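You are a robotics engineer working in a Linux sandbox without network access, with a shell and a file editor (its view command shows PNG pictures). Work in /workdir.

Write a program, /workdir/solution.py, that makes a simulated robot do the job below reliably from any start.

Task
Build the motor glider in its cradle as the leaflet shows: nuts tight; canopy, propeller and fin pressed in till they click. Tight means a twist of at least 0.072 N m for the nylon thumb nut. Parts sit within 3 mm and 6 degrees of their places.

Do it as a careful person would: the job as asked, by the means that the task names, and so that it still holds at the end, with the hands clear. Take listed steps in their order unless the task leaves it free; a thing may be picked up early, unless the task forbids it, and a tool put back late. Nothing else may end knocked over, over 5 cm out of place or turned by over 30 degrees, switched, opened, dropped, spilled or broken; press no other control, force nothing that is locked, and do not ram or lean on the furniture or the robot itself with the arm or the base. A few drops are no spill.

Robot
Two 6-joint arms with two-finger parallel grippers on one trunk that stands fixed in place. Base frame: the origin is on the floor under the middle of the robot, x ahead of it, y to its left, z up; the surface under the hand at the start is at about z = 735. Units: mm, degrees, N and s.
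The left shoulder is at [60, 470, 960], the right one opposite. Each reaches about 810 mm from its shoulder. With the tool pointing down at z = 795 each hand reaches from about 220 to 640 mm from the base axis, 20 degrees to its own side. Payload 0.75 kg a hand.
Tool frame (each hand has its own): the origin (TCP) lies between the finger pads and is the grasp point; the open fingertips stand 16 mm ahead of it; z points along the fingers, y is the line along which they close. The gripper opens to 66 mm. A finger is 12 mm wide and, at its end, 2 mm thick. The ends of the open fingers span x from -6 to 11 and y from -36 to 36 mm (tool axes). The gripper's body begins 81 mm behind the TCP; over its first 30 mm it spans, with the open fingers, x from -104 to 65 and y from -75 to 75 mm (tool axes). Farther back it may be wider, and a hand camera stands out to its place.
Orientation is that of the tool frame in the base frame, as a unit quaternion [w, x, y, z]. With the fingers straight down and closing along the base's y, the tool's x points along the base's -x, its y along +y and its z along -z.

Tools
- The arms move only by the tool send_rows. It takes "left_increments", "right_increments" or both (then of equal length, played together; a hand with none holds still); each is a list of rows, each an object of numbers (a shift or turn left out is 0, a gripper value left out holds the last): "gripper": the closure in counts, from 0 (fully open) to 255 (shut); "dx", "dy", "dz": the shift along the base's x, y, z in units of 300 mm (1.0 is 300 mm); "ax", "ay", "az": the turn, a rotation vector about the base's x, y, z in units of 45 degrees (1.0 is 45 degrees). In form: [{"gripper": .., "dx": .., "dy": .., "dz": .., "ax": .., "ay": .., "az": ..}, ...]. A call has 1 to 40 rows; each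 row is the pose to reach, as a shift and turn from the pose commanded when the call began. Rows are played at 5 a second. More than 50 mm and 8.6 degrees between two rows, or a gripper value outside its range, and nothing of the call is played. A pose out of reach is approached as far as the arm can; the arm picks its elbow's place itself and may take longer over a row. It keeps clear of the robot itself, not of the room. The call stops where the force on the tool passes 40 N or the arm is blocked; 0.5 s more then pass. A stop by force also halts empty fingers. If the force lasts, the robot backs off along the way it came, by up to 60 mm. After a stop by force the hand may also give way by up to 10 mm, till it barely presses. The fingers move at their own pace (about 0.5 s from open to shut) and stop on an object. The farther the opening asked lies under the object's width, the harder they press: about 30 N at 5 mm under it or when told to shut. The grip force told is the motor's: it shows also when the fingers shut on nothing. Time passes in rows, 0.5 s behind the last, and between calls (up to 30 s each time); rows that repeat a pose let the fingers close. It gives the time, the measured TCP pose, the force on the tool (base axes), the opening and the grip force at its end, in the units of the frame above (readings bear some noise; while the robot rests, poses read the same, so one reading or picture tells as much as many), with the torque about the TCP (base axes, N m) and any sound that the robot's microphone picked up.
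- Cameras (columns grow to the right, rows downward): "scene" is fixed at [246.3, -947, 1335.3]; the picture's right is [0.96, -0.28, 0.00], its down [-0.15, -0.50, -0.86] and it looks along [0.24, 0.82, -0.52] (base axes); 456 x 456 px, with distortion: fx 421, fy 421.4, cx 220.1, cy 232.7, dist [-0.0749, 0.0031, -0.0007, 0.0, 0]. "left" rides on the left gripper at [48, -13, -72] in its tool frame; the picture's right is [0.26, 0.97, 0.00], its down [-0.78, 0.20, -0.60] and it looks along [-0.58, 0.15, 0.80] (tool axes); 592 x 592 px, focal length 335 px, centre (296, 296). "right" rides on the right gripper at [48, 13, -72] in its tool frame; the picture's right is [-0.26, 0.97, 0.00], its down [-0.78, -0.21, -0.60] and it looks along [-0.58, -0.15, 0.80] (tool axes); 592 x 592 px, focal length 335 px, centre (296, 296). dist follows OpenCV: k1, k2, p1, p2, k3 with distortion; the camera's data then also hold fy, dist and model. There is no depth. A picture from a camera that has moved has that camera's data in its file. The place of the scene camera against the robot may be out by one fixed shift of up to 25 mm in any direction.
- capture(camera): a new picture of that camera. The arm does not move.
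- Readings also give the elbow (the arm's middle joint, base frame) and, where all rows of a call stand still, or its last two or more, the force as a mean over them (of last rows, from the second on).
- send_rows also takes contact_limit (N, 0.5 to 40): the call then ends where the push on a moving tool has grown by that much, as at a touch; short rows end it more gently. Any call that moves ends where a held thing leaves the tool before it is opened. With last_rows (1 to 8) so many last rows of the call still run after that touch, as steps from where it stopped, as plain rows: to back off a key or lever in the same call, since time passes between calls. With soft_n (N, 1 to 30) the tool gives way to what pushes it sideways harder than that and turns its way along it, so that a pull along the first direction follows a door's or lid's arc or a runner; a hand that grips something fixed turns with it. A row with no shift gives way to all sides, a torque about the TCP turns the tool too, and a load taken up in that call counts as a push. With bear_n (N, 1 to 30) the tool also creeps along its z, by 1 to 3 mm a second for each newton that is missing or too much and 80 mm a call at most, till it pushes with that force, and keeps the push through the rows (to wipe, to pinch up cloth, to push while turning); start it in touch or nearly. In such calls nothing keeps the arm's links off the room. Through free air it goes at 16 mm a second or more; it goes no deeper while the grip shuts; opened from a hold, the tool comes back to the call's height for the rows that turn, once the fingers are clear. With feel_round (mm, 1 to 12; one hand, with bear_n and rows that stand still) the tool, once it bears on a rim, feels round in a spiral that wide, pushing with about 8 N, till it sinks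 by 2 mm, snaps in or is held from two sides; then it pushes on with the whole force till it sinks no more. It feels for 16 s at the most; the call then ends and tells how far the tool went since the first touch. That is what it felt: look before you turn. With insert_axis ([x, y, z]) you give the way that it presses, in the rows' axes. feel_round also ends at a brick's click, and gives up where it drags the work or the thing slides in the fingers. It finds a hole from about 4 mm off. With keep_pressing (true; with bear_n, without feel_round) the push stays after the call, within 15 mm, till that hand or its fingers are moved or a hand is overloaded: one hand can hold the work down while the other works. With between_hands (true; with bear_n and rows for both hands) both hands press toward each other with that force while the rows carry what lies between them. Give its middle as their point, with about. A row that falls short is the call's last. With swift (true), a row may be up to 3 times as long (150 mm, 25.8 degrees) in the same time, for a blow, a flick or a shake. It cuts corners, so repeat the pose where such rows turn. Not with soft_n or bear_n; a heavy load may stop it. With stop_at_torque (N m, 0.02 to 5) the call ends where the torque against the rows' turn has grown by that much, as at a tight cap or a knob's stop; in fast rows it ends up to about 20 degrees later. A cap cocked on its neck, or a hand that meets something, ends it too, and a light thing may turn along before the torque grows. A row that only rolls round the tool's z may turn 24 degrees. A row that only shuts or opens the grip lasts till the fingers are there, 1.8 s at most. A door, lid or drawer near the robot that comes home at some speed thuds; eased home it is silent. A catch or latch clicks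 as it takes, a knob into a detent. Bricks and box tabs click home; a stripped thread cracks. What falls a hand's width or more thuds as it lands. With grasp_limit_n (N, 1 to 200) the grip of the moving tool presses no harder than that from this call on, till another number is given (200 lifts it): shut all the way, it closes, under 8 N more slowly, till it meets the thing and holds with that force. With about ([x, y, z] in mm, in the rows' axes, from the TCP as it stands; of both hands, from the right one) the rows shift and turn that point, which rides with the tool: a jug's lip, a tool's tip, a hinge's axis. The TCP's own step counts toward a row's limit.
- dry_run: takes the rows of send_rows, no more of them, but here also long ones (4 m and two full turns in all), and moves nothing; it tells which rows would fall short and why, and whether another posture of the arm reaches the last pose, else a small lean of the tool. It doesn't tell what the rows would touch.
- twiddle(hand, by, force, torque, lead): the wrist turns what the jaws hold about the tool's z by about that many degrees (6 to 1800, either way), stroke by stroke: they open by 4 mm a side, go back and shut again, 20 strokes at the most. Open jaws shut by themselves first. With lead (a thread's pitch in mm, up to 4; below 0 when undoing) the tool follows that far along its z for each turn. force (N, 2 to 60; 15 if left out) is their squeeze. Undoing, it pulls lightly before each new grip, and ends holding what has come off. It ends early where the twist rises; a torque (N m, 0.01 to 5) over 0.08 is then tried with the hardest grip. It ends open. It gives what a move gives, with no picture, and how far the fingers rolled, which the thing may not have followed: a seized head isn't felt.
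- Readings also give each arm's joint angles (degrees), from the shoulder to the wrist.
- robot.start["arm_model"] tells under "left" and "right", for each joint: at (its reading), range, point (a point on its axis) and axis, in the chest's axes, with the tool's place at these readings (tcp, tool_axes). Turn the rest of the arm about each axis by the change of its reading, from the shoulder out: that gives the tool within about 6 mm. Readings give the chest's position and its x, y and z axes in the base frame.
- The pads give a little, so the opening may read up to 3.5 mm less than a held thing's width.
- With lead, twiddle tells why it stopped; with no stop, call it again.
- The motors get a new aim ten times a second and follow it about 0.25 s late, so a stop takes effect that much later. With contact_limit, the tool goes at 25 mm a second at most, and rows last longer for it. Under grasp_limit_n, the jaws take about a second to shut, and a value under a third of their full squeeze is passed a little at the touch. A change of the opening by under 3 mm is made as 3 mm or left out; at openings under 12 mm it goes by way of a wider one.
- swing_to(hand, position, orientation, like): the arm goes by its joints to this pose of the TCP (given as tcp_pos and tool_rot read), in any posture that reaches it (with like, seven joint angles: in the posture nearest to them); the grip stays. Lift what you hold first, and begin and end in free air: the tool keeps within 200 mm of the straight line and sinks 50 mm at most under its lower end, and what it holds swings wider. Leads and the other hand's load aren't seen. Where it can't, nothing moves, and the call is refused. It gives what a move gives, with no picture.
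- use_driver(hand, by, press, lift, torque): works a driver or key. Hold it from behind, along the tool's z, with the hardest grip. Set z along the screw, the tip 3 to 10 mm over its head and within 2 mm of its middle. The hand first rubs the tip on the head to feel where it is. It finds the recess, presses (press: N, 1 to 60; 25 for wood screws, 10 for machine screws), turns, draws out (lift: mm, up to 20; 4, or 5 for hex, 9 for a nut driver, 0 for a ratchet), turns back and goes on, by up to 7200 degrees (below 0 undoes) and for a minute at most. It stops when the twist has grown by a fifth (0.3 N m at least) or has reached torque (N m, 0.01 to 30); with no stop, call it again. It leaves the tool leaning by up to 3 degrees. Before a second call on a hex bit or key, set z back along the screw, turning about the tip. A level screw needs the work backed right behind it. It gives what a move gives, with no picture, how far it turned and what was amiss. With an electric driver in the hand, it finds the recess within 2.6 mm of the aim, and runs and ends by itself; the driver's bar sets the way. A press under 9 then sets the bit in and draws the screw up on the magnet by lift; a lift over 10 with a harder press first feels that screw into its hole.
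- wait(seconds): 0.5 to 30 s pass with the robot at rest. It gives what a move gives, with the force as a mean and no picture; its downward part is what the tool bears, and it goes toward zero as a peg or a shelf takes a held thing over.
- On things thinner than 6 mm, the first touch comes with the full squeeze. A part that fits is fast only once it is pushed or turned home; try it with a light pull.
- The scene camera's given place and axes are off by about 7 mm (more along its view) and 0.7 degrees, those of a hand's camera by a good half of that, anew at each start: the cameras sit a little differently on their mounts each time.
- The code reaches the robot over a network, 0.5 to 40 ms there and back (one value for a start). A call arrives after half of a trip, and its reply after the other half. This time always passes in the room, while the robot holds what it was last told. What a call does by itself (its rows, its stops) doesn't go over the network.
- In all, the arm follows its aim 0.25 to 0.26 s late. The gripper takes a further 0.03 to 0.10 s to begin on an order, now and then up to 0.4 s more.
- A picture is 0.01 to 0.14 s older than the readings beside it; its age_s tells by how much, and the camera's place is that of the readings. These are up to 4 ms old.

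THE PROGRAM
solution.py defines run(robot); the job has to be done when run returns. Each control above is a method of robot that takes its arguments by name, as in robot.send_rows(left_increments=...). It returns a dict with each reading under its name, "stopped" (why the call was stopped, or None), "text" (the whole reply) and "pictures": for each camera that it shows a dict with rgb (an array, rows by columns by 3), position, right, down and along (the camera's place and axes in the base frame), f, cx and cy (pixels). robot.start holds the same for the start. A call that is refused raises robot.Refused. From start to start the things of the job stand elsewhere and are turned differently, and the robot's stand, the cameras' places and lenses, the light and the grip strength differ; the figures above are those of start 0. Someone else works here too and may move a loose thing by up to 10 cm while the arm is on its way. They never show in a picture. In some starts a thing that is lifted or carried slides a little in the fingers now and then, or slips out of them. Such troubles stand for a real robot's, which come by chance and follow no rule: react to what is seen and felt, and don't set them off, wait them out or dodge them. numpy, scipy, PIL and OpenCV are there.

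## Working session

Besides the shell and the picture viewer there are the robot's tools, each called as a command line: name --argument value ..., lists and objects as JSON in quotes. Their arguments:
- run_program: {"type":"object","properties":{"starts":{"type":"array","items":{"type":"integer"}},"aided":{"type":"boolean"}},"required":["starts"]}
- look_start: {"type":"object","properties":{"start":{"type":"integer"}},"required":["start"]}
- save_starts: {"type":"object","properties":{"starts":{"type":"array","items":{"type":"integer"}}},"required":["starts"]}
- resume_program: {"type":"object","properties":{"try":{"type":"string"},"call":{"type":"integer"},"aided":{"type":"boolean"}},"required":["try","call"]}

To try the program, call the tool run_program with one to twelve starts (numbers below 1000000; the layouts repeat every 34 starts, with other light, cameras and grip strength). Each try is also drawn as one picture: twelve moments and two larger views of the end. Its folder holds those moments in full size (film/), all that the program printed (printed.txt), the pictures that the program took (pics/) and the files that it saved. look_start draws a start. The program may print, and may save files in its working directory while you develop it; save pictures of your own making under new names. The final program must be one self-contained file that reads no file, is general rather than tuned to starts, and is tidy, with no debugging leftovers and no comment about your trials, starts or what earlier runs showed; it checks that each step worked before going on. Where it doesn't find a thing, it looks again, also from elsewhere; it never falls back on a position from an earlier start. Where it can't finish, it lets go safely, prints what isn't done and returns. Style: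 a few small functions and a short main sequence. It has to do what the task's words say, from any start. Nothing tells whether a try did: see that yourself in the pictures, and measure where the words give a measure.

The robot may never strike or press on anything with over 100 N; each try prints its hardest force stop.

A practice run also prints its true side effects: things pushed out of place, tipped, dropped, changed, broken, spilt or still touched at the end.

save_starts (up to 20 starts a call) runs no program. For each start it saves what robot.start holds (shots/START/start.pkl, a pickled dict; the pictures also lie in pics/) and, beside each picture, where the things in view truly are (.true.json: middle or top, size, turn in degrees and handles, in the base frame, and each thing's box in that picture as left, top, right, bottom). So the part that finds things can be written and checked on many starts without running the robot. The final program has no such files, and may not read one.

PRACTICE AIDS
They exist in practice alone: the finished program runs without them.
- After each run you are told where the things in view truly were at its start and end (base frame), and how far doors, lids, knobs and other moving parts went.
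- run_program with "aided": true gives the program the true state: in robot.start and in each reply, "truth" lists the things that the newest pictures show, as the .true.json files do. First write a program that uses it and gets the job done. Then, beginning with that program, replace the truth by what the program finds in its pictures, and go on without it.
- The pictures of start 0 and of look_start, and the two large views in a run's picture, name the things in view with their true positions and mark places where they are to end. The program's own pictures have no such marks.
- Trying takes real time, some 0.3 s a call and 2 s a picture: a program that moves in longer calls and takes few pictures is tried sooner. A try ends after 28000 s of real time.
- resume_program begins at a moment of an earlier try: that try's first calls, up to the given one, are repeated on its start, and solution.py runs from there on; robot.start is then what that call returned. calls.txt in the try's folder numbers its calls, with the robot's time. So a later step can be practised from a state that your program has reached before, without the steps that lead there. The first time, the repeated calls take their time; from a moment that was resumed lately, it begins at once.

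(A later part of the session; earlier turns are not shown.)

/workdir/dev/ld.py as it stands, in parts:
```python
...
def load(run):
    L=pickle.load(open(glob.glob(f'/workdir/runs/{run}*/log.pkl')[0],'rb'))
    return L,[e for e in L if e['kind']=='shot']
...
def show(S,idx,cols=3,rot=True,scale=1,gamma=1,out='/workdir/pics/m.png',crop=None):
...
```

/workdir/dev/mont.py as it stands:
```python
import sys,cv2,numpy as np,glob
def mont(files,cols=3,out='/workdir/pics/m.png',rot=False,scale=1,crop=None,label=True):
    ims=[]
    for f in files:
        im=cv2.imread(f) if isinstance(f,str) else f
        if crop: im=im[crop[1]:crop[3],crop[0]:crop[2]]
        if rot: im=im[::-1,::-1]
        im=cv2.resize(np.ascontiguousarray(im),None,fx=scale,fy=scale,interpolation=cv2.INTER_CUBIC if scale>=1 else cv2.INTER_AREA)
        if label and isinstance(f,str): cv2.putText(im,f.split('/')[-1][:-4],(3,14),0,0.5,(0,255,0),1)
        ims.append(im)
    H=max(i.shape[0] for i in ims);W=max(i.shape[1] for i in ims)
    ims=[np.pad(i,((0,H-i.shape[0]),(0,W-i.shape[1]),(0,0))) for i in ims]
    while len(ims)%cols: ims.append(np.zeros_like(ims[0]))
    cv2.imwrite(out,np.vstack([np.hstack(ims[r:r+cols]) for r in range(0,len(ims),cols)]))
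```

```bash
cd /workdir; ls; ls dev; cat dev/kin.py; cat dev/arm0.py; cat dev/ld.py
```

```text
dev
pics
runs
shots
solution.py
start0
C006.pkl
G006.pkl
arm0.py
ba.py
base0.py
em.py
em2.py
fr.py
fr2.py
grid0.py
kin.py
ld.py
m7.py
meas.py
mont.py
import numpy as np, pickle, time, os
from scipy.spatial.transform import Rotation as Rot
np.set_printoptions(precision=2,suppress=True,linewidth=170)
DOWN=np.diag([-1.,1,-1])
def q2R(q): return Rot.from_quat([q[1],q[2],q[3],q[0]]).as_matrix()
def R2q(R):
    q=Rot.from_matrix(R).as_quat(); return [float(q[3]),float(q[0]),float(q[1]),float(q[2])]
def rv(v): return Rot.from_rotvec(np.radians(np.array(v,float))).as_matrix()
def lg(R): return np.degrees(Rot.from_matrix(R).as_rotvec())
def rx(a): return rv([a,0,0])
def ry(a): return rv([0,a,0])
def rz(a): return rv([0,0,a])
def T(p=(0,0,0),R=np.eye(3)):
    M=np.eye(4);M[:3,:3]=R;M[:3,3]=p;return M
inv=np.linalg.inv
def ori(yaw=0,pitch=0,roll=0): return rz(yaw)@ry(-pitch)@rx(roll)@DOWN
SH={'left':np.array([60.,470,960]),'right':np.array([60.,-470,960])}
SG={'left':np.array([-1,1,1,-1,1,-1.]),'right':np.ones(6)}
LO=np.array([-175,-104,2,-175,-105,-175.]);HI=np.array([175,70,178,175,126,175.])
def fk(h,q):
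    R=rz(q[0])@ry(q[1]);p=SH[h]+R@[59.55,0,300];R=R@ry(q[2]);p=p+R@[0,0,300]
    R=R@rz(q[3])@ry(q[4])@rz(q[5]);return T(p+199.8*R[:,2],R)
def ik(h,M,lim=603):
    w=M[:3,3]-199.8*M[:3,2]-SH[h];d=np.linalg.norm(w)
    if d>lim or d<150: return None
    a=np.hypot(59.55,300);b=np.degrees(np.arctan2(59.55,300))
    q0=np.degrees(np.arctan2(w[1],w[0]))
    e=np.degrees(np.arccos((d*d-a*a-300**2)/(2*a*300)))
    q1=np.degrees(np.arctan2(np.hypot(w[0],w[1]),w[2])-np.arccos((d*d+a*a-300**2)/(2*a*d)))-b
    q2=e+b
    N=(rz(q0)@ry(q1+q2)).T@M[:3,:3]
    q=np.array([q0,q1,q2,np.degrees(np.arctan2(N[1,2],N[0,2])),np.degrees(np.arccos(np.clip(N[2,2],-1,1))),np.degrees(np.arctan2(N[2,1],-N[2,0]))])
    return q if np.all(q>LO+3) and np.all(q<HI-3) else None
def joints(r,h): return np.array(r[h+'_joint angles'])[[0,1,3,4,5,6]]*SG[h]
def tcp(r,h): return T(r[h+'_tcp_pos'],q2R(r[h+'_tool_rot']))
def campose(p): return T(p['position'],np.array([p['right'],p['down'],p['along']]).T)
LOG=[]
class Arm:
    def __init__(s,robot,h):
        s.r=robot;s.h=h;s.last=robot.start;s.cmd=tcp(robot.start,h)
    def move(s,M,g=None,step=30,hold=2,check=True,**kw):
        d=M[:3,3]-s.cmd[:3,3]; w=lg(M[:3,:3]@s.cmd[:3,:3].T)
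        n=max(1,int(np.ceil(max(np.linalg.norm(d)/step,np.linalg.norm(w)/7))))
        rows=[]
        for i in list(range(1,n+1))+[n]*hold:
            a=d*i/n;b=w*i/n
            if check and ik(s.h,T(s.cmd[:3,3]+a,rv(b)@s.cmd[:3,:3]),605) is None: print('path bad');return None
            r=dict(zip(('dx','dy','dz','ax','ay','az'),map(float,np.r_[a/300,b/45])))
            if g is not None: r['gripper']=g
            rows.append(r)
        s.last=s.r.send_rows(**{s.h+'_increments':rows},**kw);s.cmd=M.copy()
        LOG.append(dict(kind='move',h=s.h,cmd=M.copy(),r=s.last))
        if s.last['stopped']: print(s.last['stopped'])
        return s.last
    def shot(s,tag=''):
        r=s.r.capture(camera=s.h); LOG.append(dict(kind='shot',h=s.h,tag=tag,pic=r['pictures'][s.h],r=s.last,cmd=s.cmd.copy(),truth=r.get('truth'))); return r
    def up(s,z=960):
        M=s.cmd.copy()
        if M[2,3]<z:
            M[2,3]=z
            while ik(s.h,M) is None: M[:2,3]+=(SH[s.h]-M[:3,3])[:2]*0.01
            s.move(M,hold=0)
    def look(s,target,az,el,zmin,tag='',dist=110):
        al=np.array([np.cos(np.radians(az))*np.cos(np.radians(el)),np.sin(np.radians(az))*np.cos(np.radians(el)),-np.sin(np.radians(el))])
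        R=ori(az,53-el)
        for dd in np.arange(dist,260,5.):
            p=np.array(target)-al*dd-R@np.array([48,0,-72])
            if p[2]>=zmin and ik(s.h,T(p,R),598) is not None:
                if s.move(T(p,R)) is None: return
                return s.shot(tag)
        print('no view',tag,az,el)
from kin import *
from mont import *
def load(run):
    L=pickle.load(open(glob.glob(f'/workdir/runs/{run}*/log.pkl')[0],'rb'))
    return L,[e for e in L if e['kind']=='shot']
def lab(im,t):
    im=np.ascontiguousarray(im);cv2.putText(im,t,(3,16),0,0.6,(0,255,0),2);return im
def show(S,idx,cols=3,rot=True,scale=1,gamma=1,out='/workdir/pics/m.png',crop=None):
    ims=[]
    for i in idx:
        im=S[i]['pic']['rgb'][:,:,::-1]
        if crop: im=im[crop[1]:crop[3],crop[0]:crop[2]]
        if rot: im=im[::-1,::-1]
        im=(255*(im/255.)**gamma).astype(np.uint8)
        ims.append(lab(im,f"{i} {S[i]['tag']}"))
    mont(ims,cols=cols,scale=scale,out=out)
def proj(C,P,f=334.8):
    Q=(np.asarray(P,float)-C[:3,3])@C[:3,:3]
    return Q[...,:2]/Q[...,2:]*f+295.5,Q[...,2]
def rect(im,C,o,u,v,nu,nv):
    g=np.array(o,float)+np.arange(nu)[None,:,None]*np.array(u,float)+np.arange(nv)[:,None,None]*np.array(v,float)
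    uv,z=proj(C,g);uv[z<1]=-9
    return cv2.remap(im,uv[...,0].astype('f4'),uv[...,1].astype('f4'),cv2.INTER_CUBIC)
```

```bash
cd /workdir; cat dev/grid0.py; cat dev/meas.py; cat dev/em2.py; cat dev/m7.py; cat dev/mont.py; ls runs
```

```text
from ld import *
GX=(np.arange(-175,176,50.)+[1.41,1.01,.54,-.03,-.02,-.5,-.95,-1.45])*.9924;GY=(np.arange(-425,426,50.)+[-.39,-.24,-.08,.19,.2,-.48,-.33,-.19,-.08,.17,.3,.4,.49,.5,-.09,.02,.12,.3])*.9924
SP=(49.21,49.65)
def blue_mask(rgb):
    s=cv2.GaussianBlur(rgb.astype('f4'),(0,0),1.2)+2
    r,g,b=s[...,0],s[...,1],s[...,2]
    m=(b>1.25*r)&(b<3.4*r)&(g>1.1*r)&(b>1.08*g)&(b<1.85*g)&(b>40)
    return m
def ridges(rgb,f):
    g=np.log(rgb[...,0].astype('f4')+rgb[...,1]+10)
    m=cv2.erode(blue_mask(rgb).astype('u1'),np.ones((9,9),'u1'))>0
    s=cv2.GaussianBlur(g,(0,0),1.4)
    d=lambda a,x,y:cv2.Sobel(a,-1,x,y,ksize=3)/8
    gx,gy=d(s,1,0),d(s,0,1);xx,xy,yy=[cv2.GaussianBlur(a,(0,0),0.6) for a in (d(gx,1,0),d(gx,0,1),d(gy,0,1))]
    c,e=(xx-yy)/2,xy
    an=np.hypot(c,e);lam=(xx+yy)/2-an
    w=np.maximum(-lam,0)*m
    th=0.5*np.arctan2(-cv2.GaussianBlur(e*w,(0,0),3),-cv2.GaussianBlur(c*w,(0,0),3))
    coh=np.hypot(cv2.GaussianBlur(e*w,(0,0),3),cv2.GaussianBlur(c*w,(0,0),3))/(cv2.GaussianBlur(an*w,(0,0),3)+1e-12)
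    nx,ny=np.cos(th),np.sin(th)
    lam=xx*nx*nx+2*xy*nx*ny+yy*ny*ny
    t=-(gx*nx+gy*ny)/np.minimum(lam,-1e-6)
    if m.sum()<500: return np.zeros((0,3)),np.zeros((0,3)),np.zeros((0,2))
    thr=3.5*np.median(np.abs(lam[m]))
    ok=m&(lam<-thr)&(np.abs(t)<0.55)&(coh>0.7)
    n,lb,st,_=cv2.connectedComponentsWithStats(cv2.dilate(ok.astype('u1'),np.ones((3,3),'u1')))
    ok&=(np.hypot(st[:,2],st[:,3])>14)[lb]
    v,u=np.nonzero(ok)
    uv=np.c_[u+t[ok]*nx[ok],v+t[ok]*ny[ok]]
    ray=np.c_[(uv-295.5)/f,np.ones(len(u))]
    nrm=np.cross(ray,np.c_[-ny[ok],nx[ok],0*u]);nrm/=np.linalg.norm(nrm,axis=1)[:,None]
    return ray,nrm,uv
def grid_res(C,ray,ax,f,gx=GX,gy=GY):
    d=ray@C[:3,:3].T;P=C[:3,3]-d*(C[2,3]/d[:,2])[:,None]
    ix=np.clip(np.round((P[:,0]+175)/50),0,7).astype(int);iy=np.clip(np.round((P[:,1]+425)/50),0,17).astype(int)
    Q=P.copy();Q[ax==1,0]=gx[ix[ax==1]];Q[ax==0,1]=gy[iy[ax==0]]
    t=np.eye(3)[ax];N=np.cross(Q-C[:3,3],t);k=f/np.linalg.norm((N@C[:3,:3])[:,:2],axis=1)
    r=(N*d).sum(1)*k
    J=np.c_[-np.cross(t,d),np.cross(d,N)*np.pi/180]*k[:,None]
    return r,J,P,np.where(ax==1,ix,8+iy)
def grid_pose(rgb,C,f,gx=GX,gy=GY,rd=None):
    ray,nrm,uv=rd or ridges(rgb,f);C=C.copy();C0=C.copy()
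    d=ray@C[:3,:3].T;k=d[:,2]<-0.25;ray,nrm,uv=ray[k],nrm[k],uv[k]
    if len(ray)<60: return None
    for s in (0.15,0.1,0.06,0.04,0.03,0.03):
        m=nrm@C[:3,:3].T;ax=(np.abs(m[:,1])<np.abs(m[:,0])).astype(int)
        r=m[np.arange(len(m)),ax];J=np.cross(m,np.eye(3)[ax]);w=1/(1+(r/s)**2)**2
        C[:3,:3]=rv(np.degrees(np.linalg.solve(J.T@(J*w[:,None])+0.5*np.eye(3),-J.T@(w*r))))@C[:3,:3]
    k=np.abs(r)<0.1;ray,ax,uv=ray[k],ax[k],uv[k]
    d=ray@C[:3,:3].T;a=-d[:,:2]/d[:,2:];wt=1/(1+(a*a).sum(1))
    hs=C[2,3]+np.arange(-22,22.1,1)
    ph=[(np.exp(2j*np.pi*(hs[:,None]*a[ax==1-i,i]+C[i,3]-SP[i]/2)/SP[i])*wt[ax==1-i]).sum(1) for i in (0,1)]
    b=np.argmax(np.abs(ph[0])+np.abs(ph[1]));C[2,3]=hs[b]
    for i in (0,1): C[i,3]-=np.angle(ph[i][b])*SP[i]/2/np.pi
    for s in (8,5,3,2,1,1,0.6,0.6):
        r,J,P,idx=grid_res(C,ray,ax,f,gx,gy);w=1/(1+(r/s)**2)**2
        H=J.T@(J*w[:,None]);x=np.linalg.solve(H+0.1*np.eye(6),-J.T@(w*r))
        C[:3,3]+=x[:3];C[:3,:3]=rv(x[3:])@C[:3,:3]
    k=np.abs(r)<1.2
    return dict(C=C,n=int(k.sum()),frac=k.mean(),rms=np.sqrt(np.mean(r[k]**2)),sd=np.sqrt(np.diag(inv(H+1e-3*np.eye(6)))),ray=ray[k],ax=ax[k],uv=uv[k])
if __name__=='__main__':
    L,S=load('006');G={}
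    for i,s in enumerate(S):
        if 6<=i<18 and i not in(11,17): continue
        C=T([-455,70,-747])@campose(s['pic']);g=grid_pose(s['pic']['rgb'],C,334.8)
        if g is None: print(i,None);continue
        G[i]=g
        print(i,s['h'][0],g['n'],'%.2f %.2f'%(g['frac'],g['rms']),(g['C']-C)[:3,3].round(1),lg(g['C'][:3,:3]@C[:3,:3].T).round(1),'%.2f'%g['sd'][:3].max(),end=' | ' if i%2 else '\n')
    pickle.dump(G,open('G006.pkl','wb'))
from ld import *
L,S=load('006');Cs=pickle.load(open('C006.pkl','rb'))
def sweep(ids,x0,x1,y0,y1,zs,res=0.3):
    out=[]
    for z in zs:
        A=[]
        for i in ids:
            r=rect(S[i]['pic']['rgb'],Cs[i],(x1,y1,z),(0,-res,0),(-res,0,0),int((y1-y0)/res),int((x1-x0)/res)).astype('f4').mean(2)
            r=cv2.GaussianBlur(r,(0,0),1.5);g=np.hypot(*np.gradient(r));g-=g.mean();A.append(g.ravel()/np.linalg.norm(g))
        A=np.array(A);out.append(((A@A.T).sum()-len(A))/len(A)/(len(A)-1))
    out=np.array(out);return zs[out.argmax()].round(2),out.max().round(2)
def view(ids,o,u,v,ru,rv_,res=0.15,tick=10,gam=1,S=S,Cs=Cs,med=True):
    # plane through o, axes u (range ru, to the right) and v (range rv_, downward); ranges may be descending
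    su,sv=np.sign(ru[1]-ru[0]),np.sign(rv_[1]-rv_[0]);nu,nv=int(abs(ru[1]-ru[0])/res),int(abs(rv_[1]-rv_[0])/res)
    u,v=np.array(u,float),np.array(v,float)
    A=[rect(S[i]['pic']['rgb'],Cs[i],np.array(o)+u*ru[0]+v*rv_[0],u*su*res,v*sv*res,nu,nv) for i in ids]
    im=(255*((np.median(A,0) if med else np.mean(A,0))/255)**gam).astype('u1')[:,:,::-1].copy()
    for t in np.arange(np.ceil(min(ru)),max(ru)):
        x=int(round((t-ru[0])*su/res))
        if t%tick==0:
            cv2.putText(im,'%d'%t,(x+2,22),0,0.42,(0,255,255),1);im[::6,min(x,nu-1)]=(0,255,0)
    for t in np.arange(np.ceil(min(rv_)),max(rv_)):
        y=int(round((t-rv_[0])*sv/res))
        if t%tick==0:
            cv2.putText(im,'%d'%t,(2,y-2),0,0.42,(0,255,255),1);im[min(y,nv-1),::6]=(0,255,0)
    return im
def top(ids,z,xr,yr,**k): return view(ids,(15,0,z),(0,1,0),(1,0,0),yr,xr,**k)
def side(ids,x,yr,zr,**k): return view(ids,(x,0,0),(0,1,0),(0,0,1),yr,zr,**k)
def stack(ims,out='/workdir/pics/m.png'): mont(ims,cols=1,out=out) if 0 else cv2.imwrite(out,np.vstack([np.pad(i,((0,4),(0,max(j.shape[1] for j in ims)-i.shape[1]),(0,0))) for i in ims]))
def row(ims): return np.hstack([np.pad(i,((0,max(j.shape[0] for j in ims)-i.shape[0]),(0,4),(0,0))) for i in ims])
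if __name__=='__main__':
    zs=np.arange(50,95,.25)
    print('front deck',sweep([19,20,22,23],2,28,80,165,zs))
    print('rear deck',sweep([48,50,51,52],4,26,-80,-15,zs))
    print('tail deck',sweep([53,54,55,56],8,22,-190,-155,zs))
    zs=np.arange(5,35,.25)
    print('tailplane',sweep([58,59,60,61],10,30,-310,-258,zs))
    print('wing',sweep([43,44,45,46],-150,-85,-9,9,zs))
from ld import *
from scipy.optimize import least_squares
L,S=load('006');Cs=pickle.load(open('C006.pkl','rb'))
def d6(A,B): return np.r_[(A-B)[:3,3],lg(A[:3,:3]@B[:3,:3].T)]
B=T([455,-70,747])
def frames(h,q,dl=np.zeros(4)):
    R=rz(q[0]);A=[R[:,2],R[:,1]];P=[SH[h],SH[h]];R=R@ry(q[1]);p=SH[h]+R@[59.55+dl[0],0,300+dl[1]];A.append(R[:,1]);P.append(p)
    R=R@ry(q[2]);w=p+R@[0,dl[3],300+dl[2]];A.append(R[:,2]);P.append(w);R=R@rz(q[3]);A.append(R[:,1]);P.append(w);R=R@ry(q[4]);A.append(R[:,2]);P.append(w);R=R@rz(q[5])
    return T(w+199.8*R[:,2],R),np.array(A),np.array(P)
def grav(h,q):
    M,A,P=frames(h,q);ms=[(0.8,P[1]*.3+P[2]*.7,1),(0.75,(P[2]+P[3])/2,2),(0.75,P[3]+M[:3,:3]@[-15,0,95],5)]
    return np.array([sum(np.cross((c-P[j])/1000,[0,0,-9.81*m])@A[j] for m,c,k in ms if k>=j) for j in range(6)])
if __name__=='__main__':
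  for h in ('left','right'):
    ids=[i for i in Cs if S[i]['h']==h]
    Xs=[inv(tcp(S[i]['r'],h))@campose(S[i]['pic']) for i in ids];X=Xs[0].copy();X[:3,3]=np.mean(Xs,0)[:3,3]
    Q=np.array([ik(h,campose(S[i]['pic'])@inv(X),606) for i in ids]);Qj=np.array([joints(S[i]['r'],h) for i in ids]);print((Q-Qj).std(0));Q=Qj
    G=np.array([grav(h,q) for q in Q]);sg=[]
    for q,i in zip(Q,ids):
        j=[k for k,e in enumerate(L) if e is S[i]][0];prev=[e for e in L[:j] if e['h']==h and e['kind']=='move'][-2]
        sg.append(np.tanh((q-joints(prev['r'],h))/1))
    names=dict(off=6,cam=6,bs=3,br=3,fl=6,bl=6,dl=4,sc=6,gs=6)
    for use in (['off','cam'],['off','cam','bs'],['off','cam','bs','br'],['off','cam','bs','fl'],['off','cam','bs','bl'],['off','cam','bs','dl'],['off','cam','bs','sc'],['off','cam','bs','gs'],list(names)):
        def un(p):
            d={k:np.zeros(n) for k,n in names.items()};o=0
            for k in use: d[k]=p[o:o+names[k]];o+=names[k]
            return d
        def res(p):
            d=un(p)
            return np.concatenate([d6(T(d['bs'])@T(SH[h],rv(d['br']))@T(-SH[h])@frames(h,q+d['off']+d['fl']*g+d['bl']*s+d['sc']*(q-Q.mean(0))/100+d['gs']*np.tanh(g/0.02),d['dl'])[0]@X@T(d['cam'][:3],rv(d['cam'][3:])),B@Cs[i])*[1,1,1,3,3,3] for q,i,g,s in zip(Q,ids,G,sg)]+[p*0.1])
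        n=sum(names[k] for k in use);p=least_squares(res,np.zeros(n)).x;d=un(p)
        print(h,use[-1],res(p)[:-n].reshape(-1,6).std(0),d['bs'],d[use[-1]])
    print(d)
from grid0 import *
import meas
D={}
for run,b in (('007_start6',(455,-70)),('007_start2',(505,-70)),('007_start7',(505,-20))):
    L7,S7=load(run);C7={}
    for i,s in enumerate(S7):
        C=T([-b[0],-b[1],-747])@campose(s['pic']);g=grid_pose(s['pic']['rgb'],C,334.8);C7[i]=g['C']
        if __name__=='__main__': print(run,i,s['tag'],g['n'],'%.2f %.2f'%(g['frac'],g['rms']),(g['C']-C)[:3,3].round(1),lg(g['C'][:3,:3]@C[:3,:3].T).round(1))
    D[run[-1]]=(S7,C7)
def around(S,Cs,i,P,w=70,sc=3,gam=0.7):
    uv=proj(Cs[i],P)[0].round().astype(int);im=np.pad(S[i]['pic']['rgb'],((w,w),(w,w),(0,0)))[uv[1]:uv[1]+2*w,uv[0]:uv[0]+2*w][::-1,::-1,::-1]
    return lab((255*(cv2.resize(im,None,fx=sc,fy=sc,interpolation=cv2.INTER_CUBIC)/255)**gam).astype('u1'),str(i))
if __name__=='__main__':
    a=[around(*D[k],i,p,100,2) for k,p,ii in (('6',(64,259,12),(0,1)),('7',(66,279,12),(0,1))) for i in ii]
    b=[around(meas.S,meas.Cs,i,(-109,-326,13),50,4) for i in (55,58,60,65)]
    c=[around(*D['6'],i,(-143,-378,13),50,4) for i in (2,3,4)]+[around(meas.S,meas.Cs,47,(64,-55,6),50,4)]
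    meas.stack([meas.row(a),meas.row(b),meas.row(c)])
import sys,cv2,numpy as np,glob
def mont(files,cols=3,out='/workdir/pics/m.png',rot=False,scale=1,crop=None,label=True):
    ims=[]
    for f in files:
        im=cv2.imread(f) if isinstance(f,str) else f
        if crop: im=im[crop[1]:crop[3],crop[0]:crop[2]]
        if rot: im=im[::-1,::-1]
        im=cv2.resize(np.ascontiguousarray(im),None,fx=scale,fy=scale,interpolation=cv2.INTER_CUBIC if scale>=1 else cv2.INTER_AREA)
        if label and isinstance(f,str): cv2.putText(im,f.split('/')[-1][:-4],(3,14),0,0.5,(0,255,0),1)
        ims.append(im)
    H=max(i.shape[0] for i in ims);W=max(i.shape[1] for i in ims)
    ims=[np.pad(i,((0,H-i.shape[0]),(0,W-i.shape[1]),(0,0))) for i in ims]
    while len(ims)%cols: ims.append(np.zeros_like(ims[0]))
    cv2.imwrite(out,np.vstack([np.hstack(ims[r:r+cols]) for r in range(0,len(ims),cols)]))
003_start9
004_start0
005_start0
006_start0
007_start2
007_start6
007_start7
008_start3
```

View /workdir/start0/pics/000_scene.png

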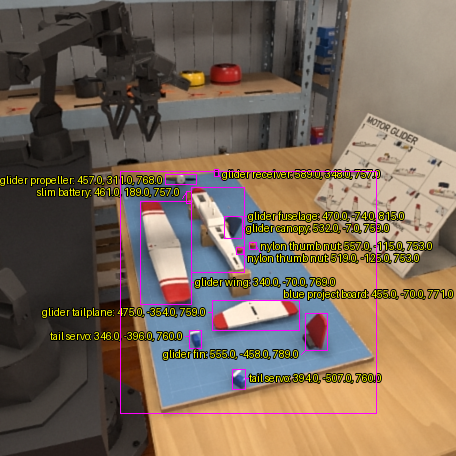

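```bash
cd /workdir/dev; python -c "
from ld import *
L,S=load('006')
show(S,[19,22,27,34,48,55],cols=3,scale=0.9)
"; ls ../shots/0 ../shots/0/pics; cat ../shots/0/pics/*scene.true.json | head -c 3000
```

```text
../shots/0:
pics
start.pkl

../shots/0/pics:
000_left.json
000_left.png
000_left.true.json
000_right.json
000_right.png
000_right.true.json
000_scene.json
000_scene.png
000_scene.true.json
{"time_s": 0.0, "things": [{"name": "slim battery", "centre": [461.0, 189.0, 757.0], "size": [44.0, 16.0, 20.0], "yaw": 68.0, "tilt": 0, "foot_top_z": [747.0, 767.0], "box": [186, 191, 191, 203]}, {"name": "glider receiver", "centre": [589.0, 348.0, 757.0], "size": [22.0, 14.0, 20.0], "yaw": 80.0, "tilt": 0, "foot_top_z": [747.0, 767.0], "box": [214, 169, 218, 176]}, {"name": "tail servo", "centre": [394.0, -507.0, 760.0], "size": [22.0, 18.0, 26.0], "yaw": 123.0, "tilt": 0, "foot_top_z": [747.0, 773.0], "box": [232, 369, 245, 389]}, {"name": "tail servo", "centre": [346.0, -396.0, 760.0], "size": [22.0, 18.0, 26.0], "yaw": 98.0, "tilt": 0, "foot_top_z": [747.0, 773.0], "box": [189, 330, 201, 348]}, {"name": "glider wing", "centre": [340.0, -70.0, 769.0], "size": [78.0, 462.0, 20.0], "yaw": 0.0, "tilt": 0, "foot_top_z": [759.0, 779.0], "box": [140, 201, 191, 304]}, {"name": "glider tailplane", "centre": [475.0, -354.0, 759.0], "size": [59.0, 172.0, 5.0], "yaw": -90.0, "tilt": 0, "foot_top_z": [757.0, 762.0], "box": [212, 300, 299, 330]}, {"name": "glider canopy", "centre": [532.0, -7.0, 759.0], "size": [92.0, 44.0, 25.0], "yaw": -123.0, "tilt": 0, "foot_top_z": [747.0, 772.0], "box": [224, 216, 242, 238]}, {"name": "nylon thumb nut", "centre": [519.0, -125.0, 753.0], "size": [16.0, 16.0, 12.0], "yaw": 34.0, "tilt": 0, "foot_top_z": [747.0, 759.0], "box": [236, 247, 243, 254]},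 {"name": "nylon thumb nut", "centre": [557.0, -115.0, 753.0], "size": [16.0, 16.0, 12.0], "yaw": -164.0, "tilt": 0, "foot_top_z": [747.0, 759.0], "box": [249, 242, 256, 249]}, {"name": "glider fin", "centre": [555.0, -458.0, 789.0], "size": [66.0, 5.0, 84.0], "yaw": -90.0, "tilt": 0, "foot_top_z": [747.0, 831.0], "box": [305, 313, 327, 350]}, {"name": "glider propeller", "centre": [457.0, 311.0, 768.0], "size": [108.0, 26.0, 45.0], "yaw": -180.0, "tilt": 90, "foot_top_z": [747.0, 789.0], "box": [165, 174, 196, 184]}, {"name": "glider fuselage", "centre": [470.0, -74.0, 815.0], "size": [407.0, 44.0, 64.0], "yaw": -90.0, "tilt": 0, "foot_top_z": [783.0, 847.0], "box": [191, 187, 244, 272]}, {"name": "blue project board", "centre": [455.0, -70.0, 771.0], "size": [900.0, 390.0, 72.0], "yaw": -90.0, "tilt": 0, "foot_top_z": [735.0, 807.0], "box": [120, 171, 376, 413]}]}
```

View /workdir/pics/m.png

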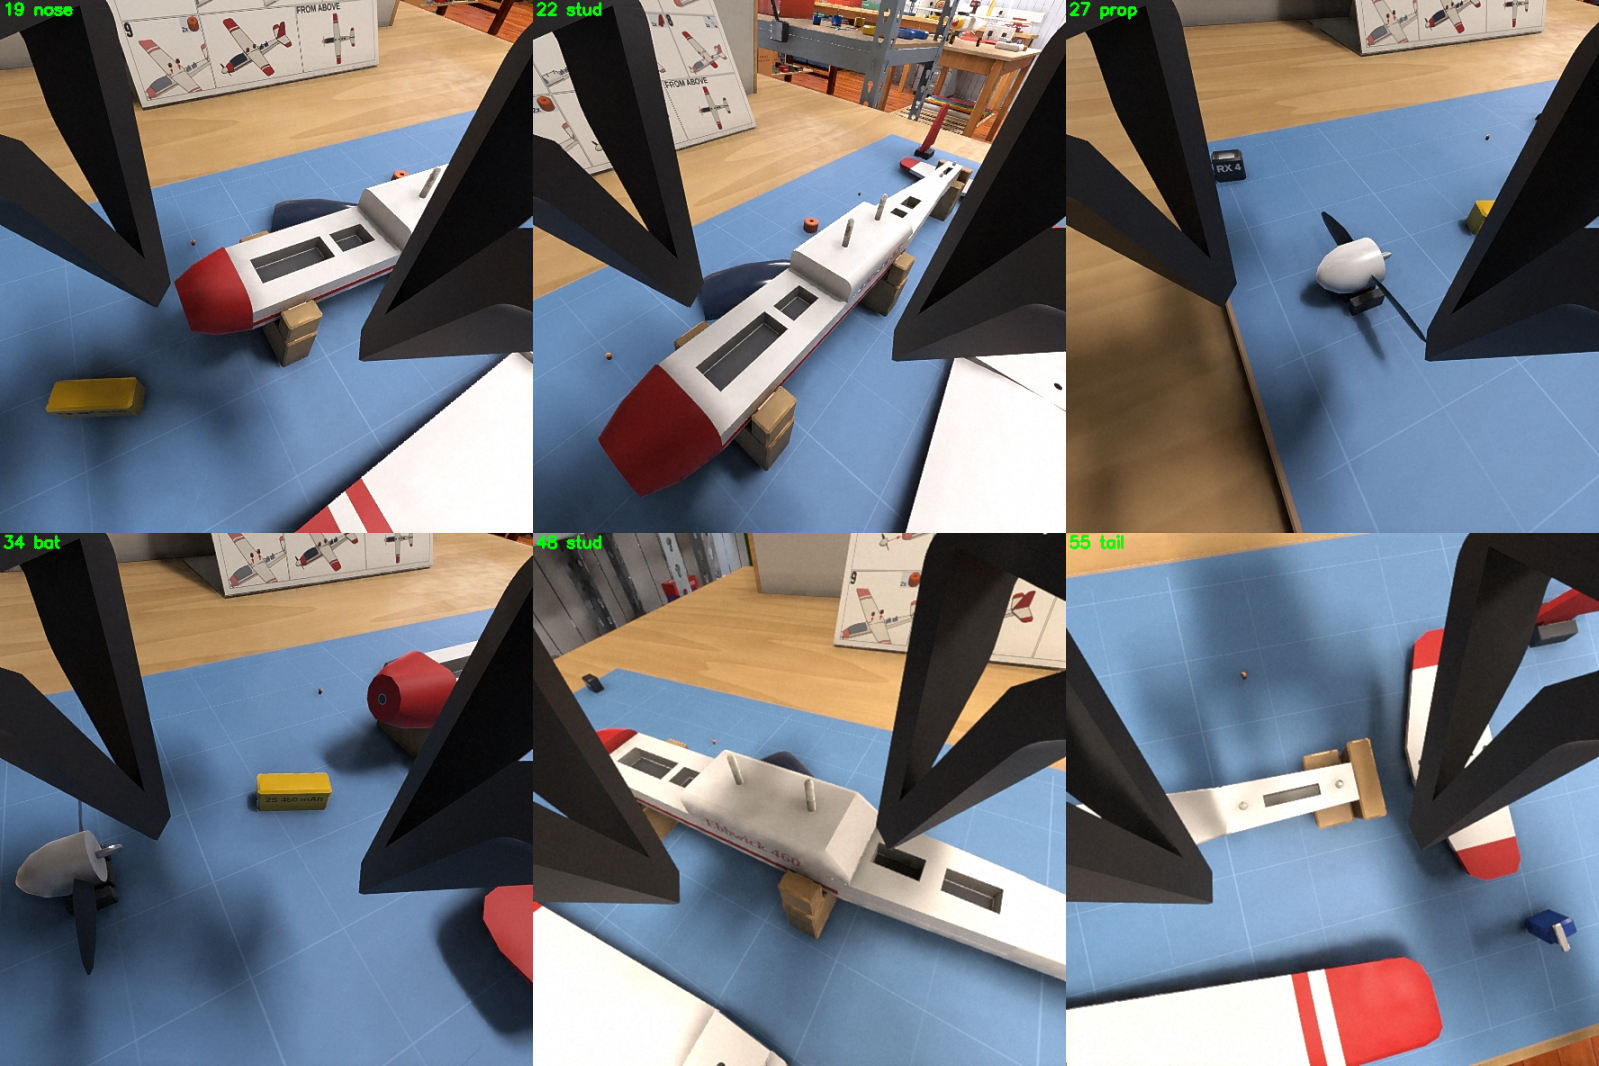

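```bash
cd /workdir/dev; python -c "
from ld import *
L,S=load('006')
show(S,[6,7,9,12,13,17],cols=3,scale=0.9,gamma=0.55,rot=False)
show(S,[0,1,2,3,4,5],cols=3,scale=0.9,gamma=0.6,rot=False,out='/workdir/pics/m2.png')
"
```

```text
(no output)
```

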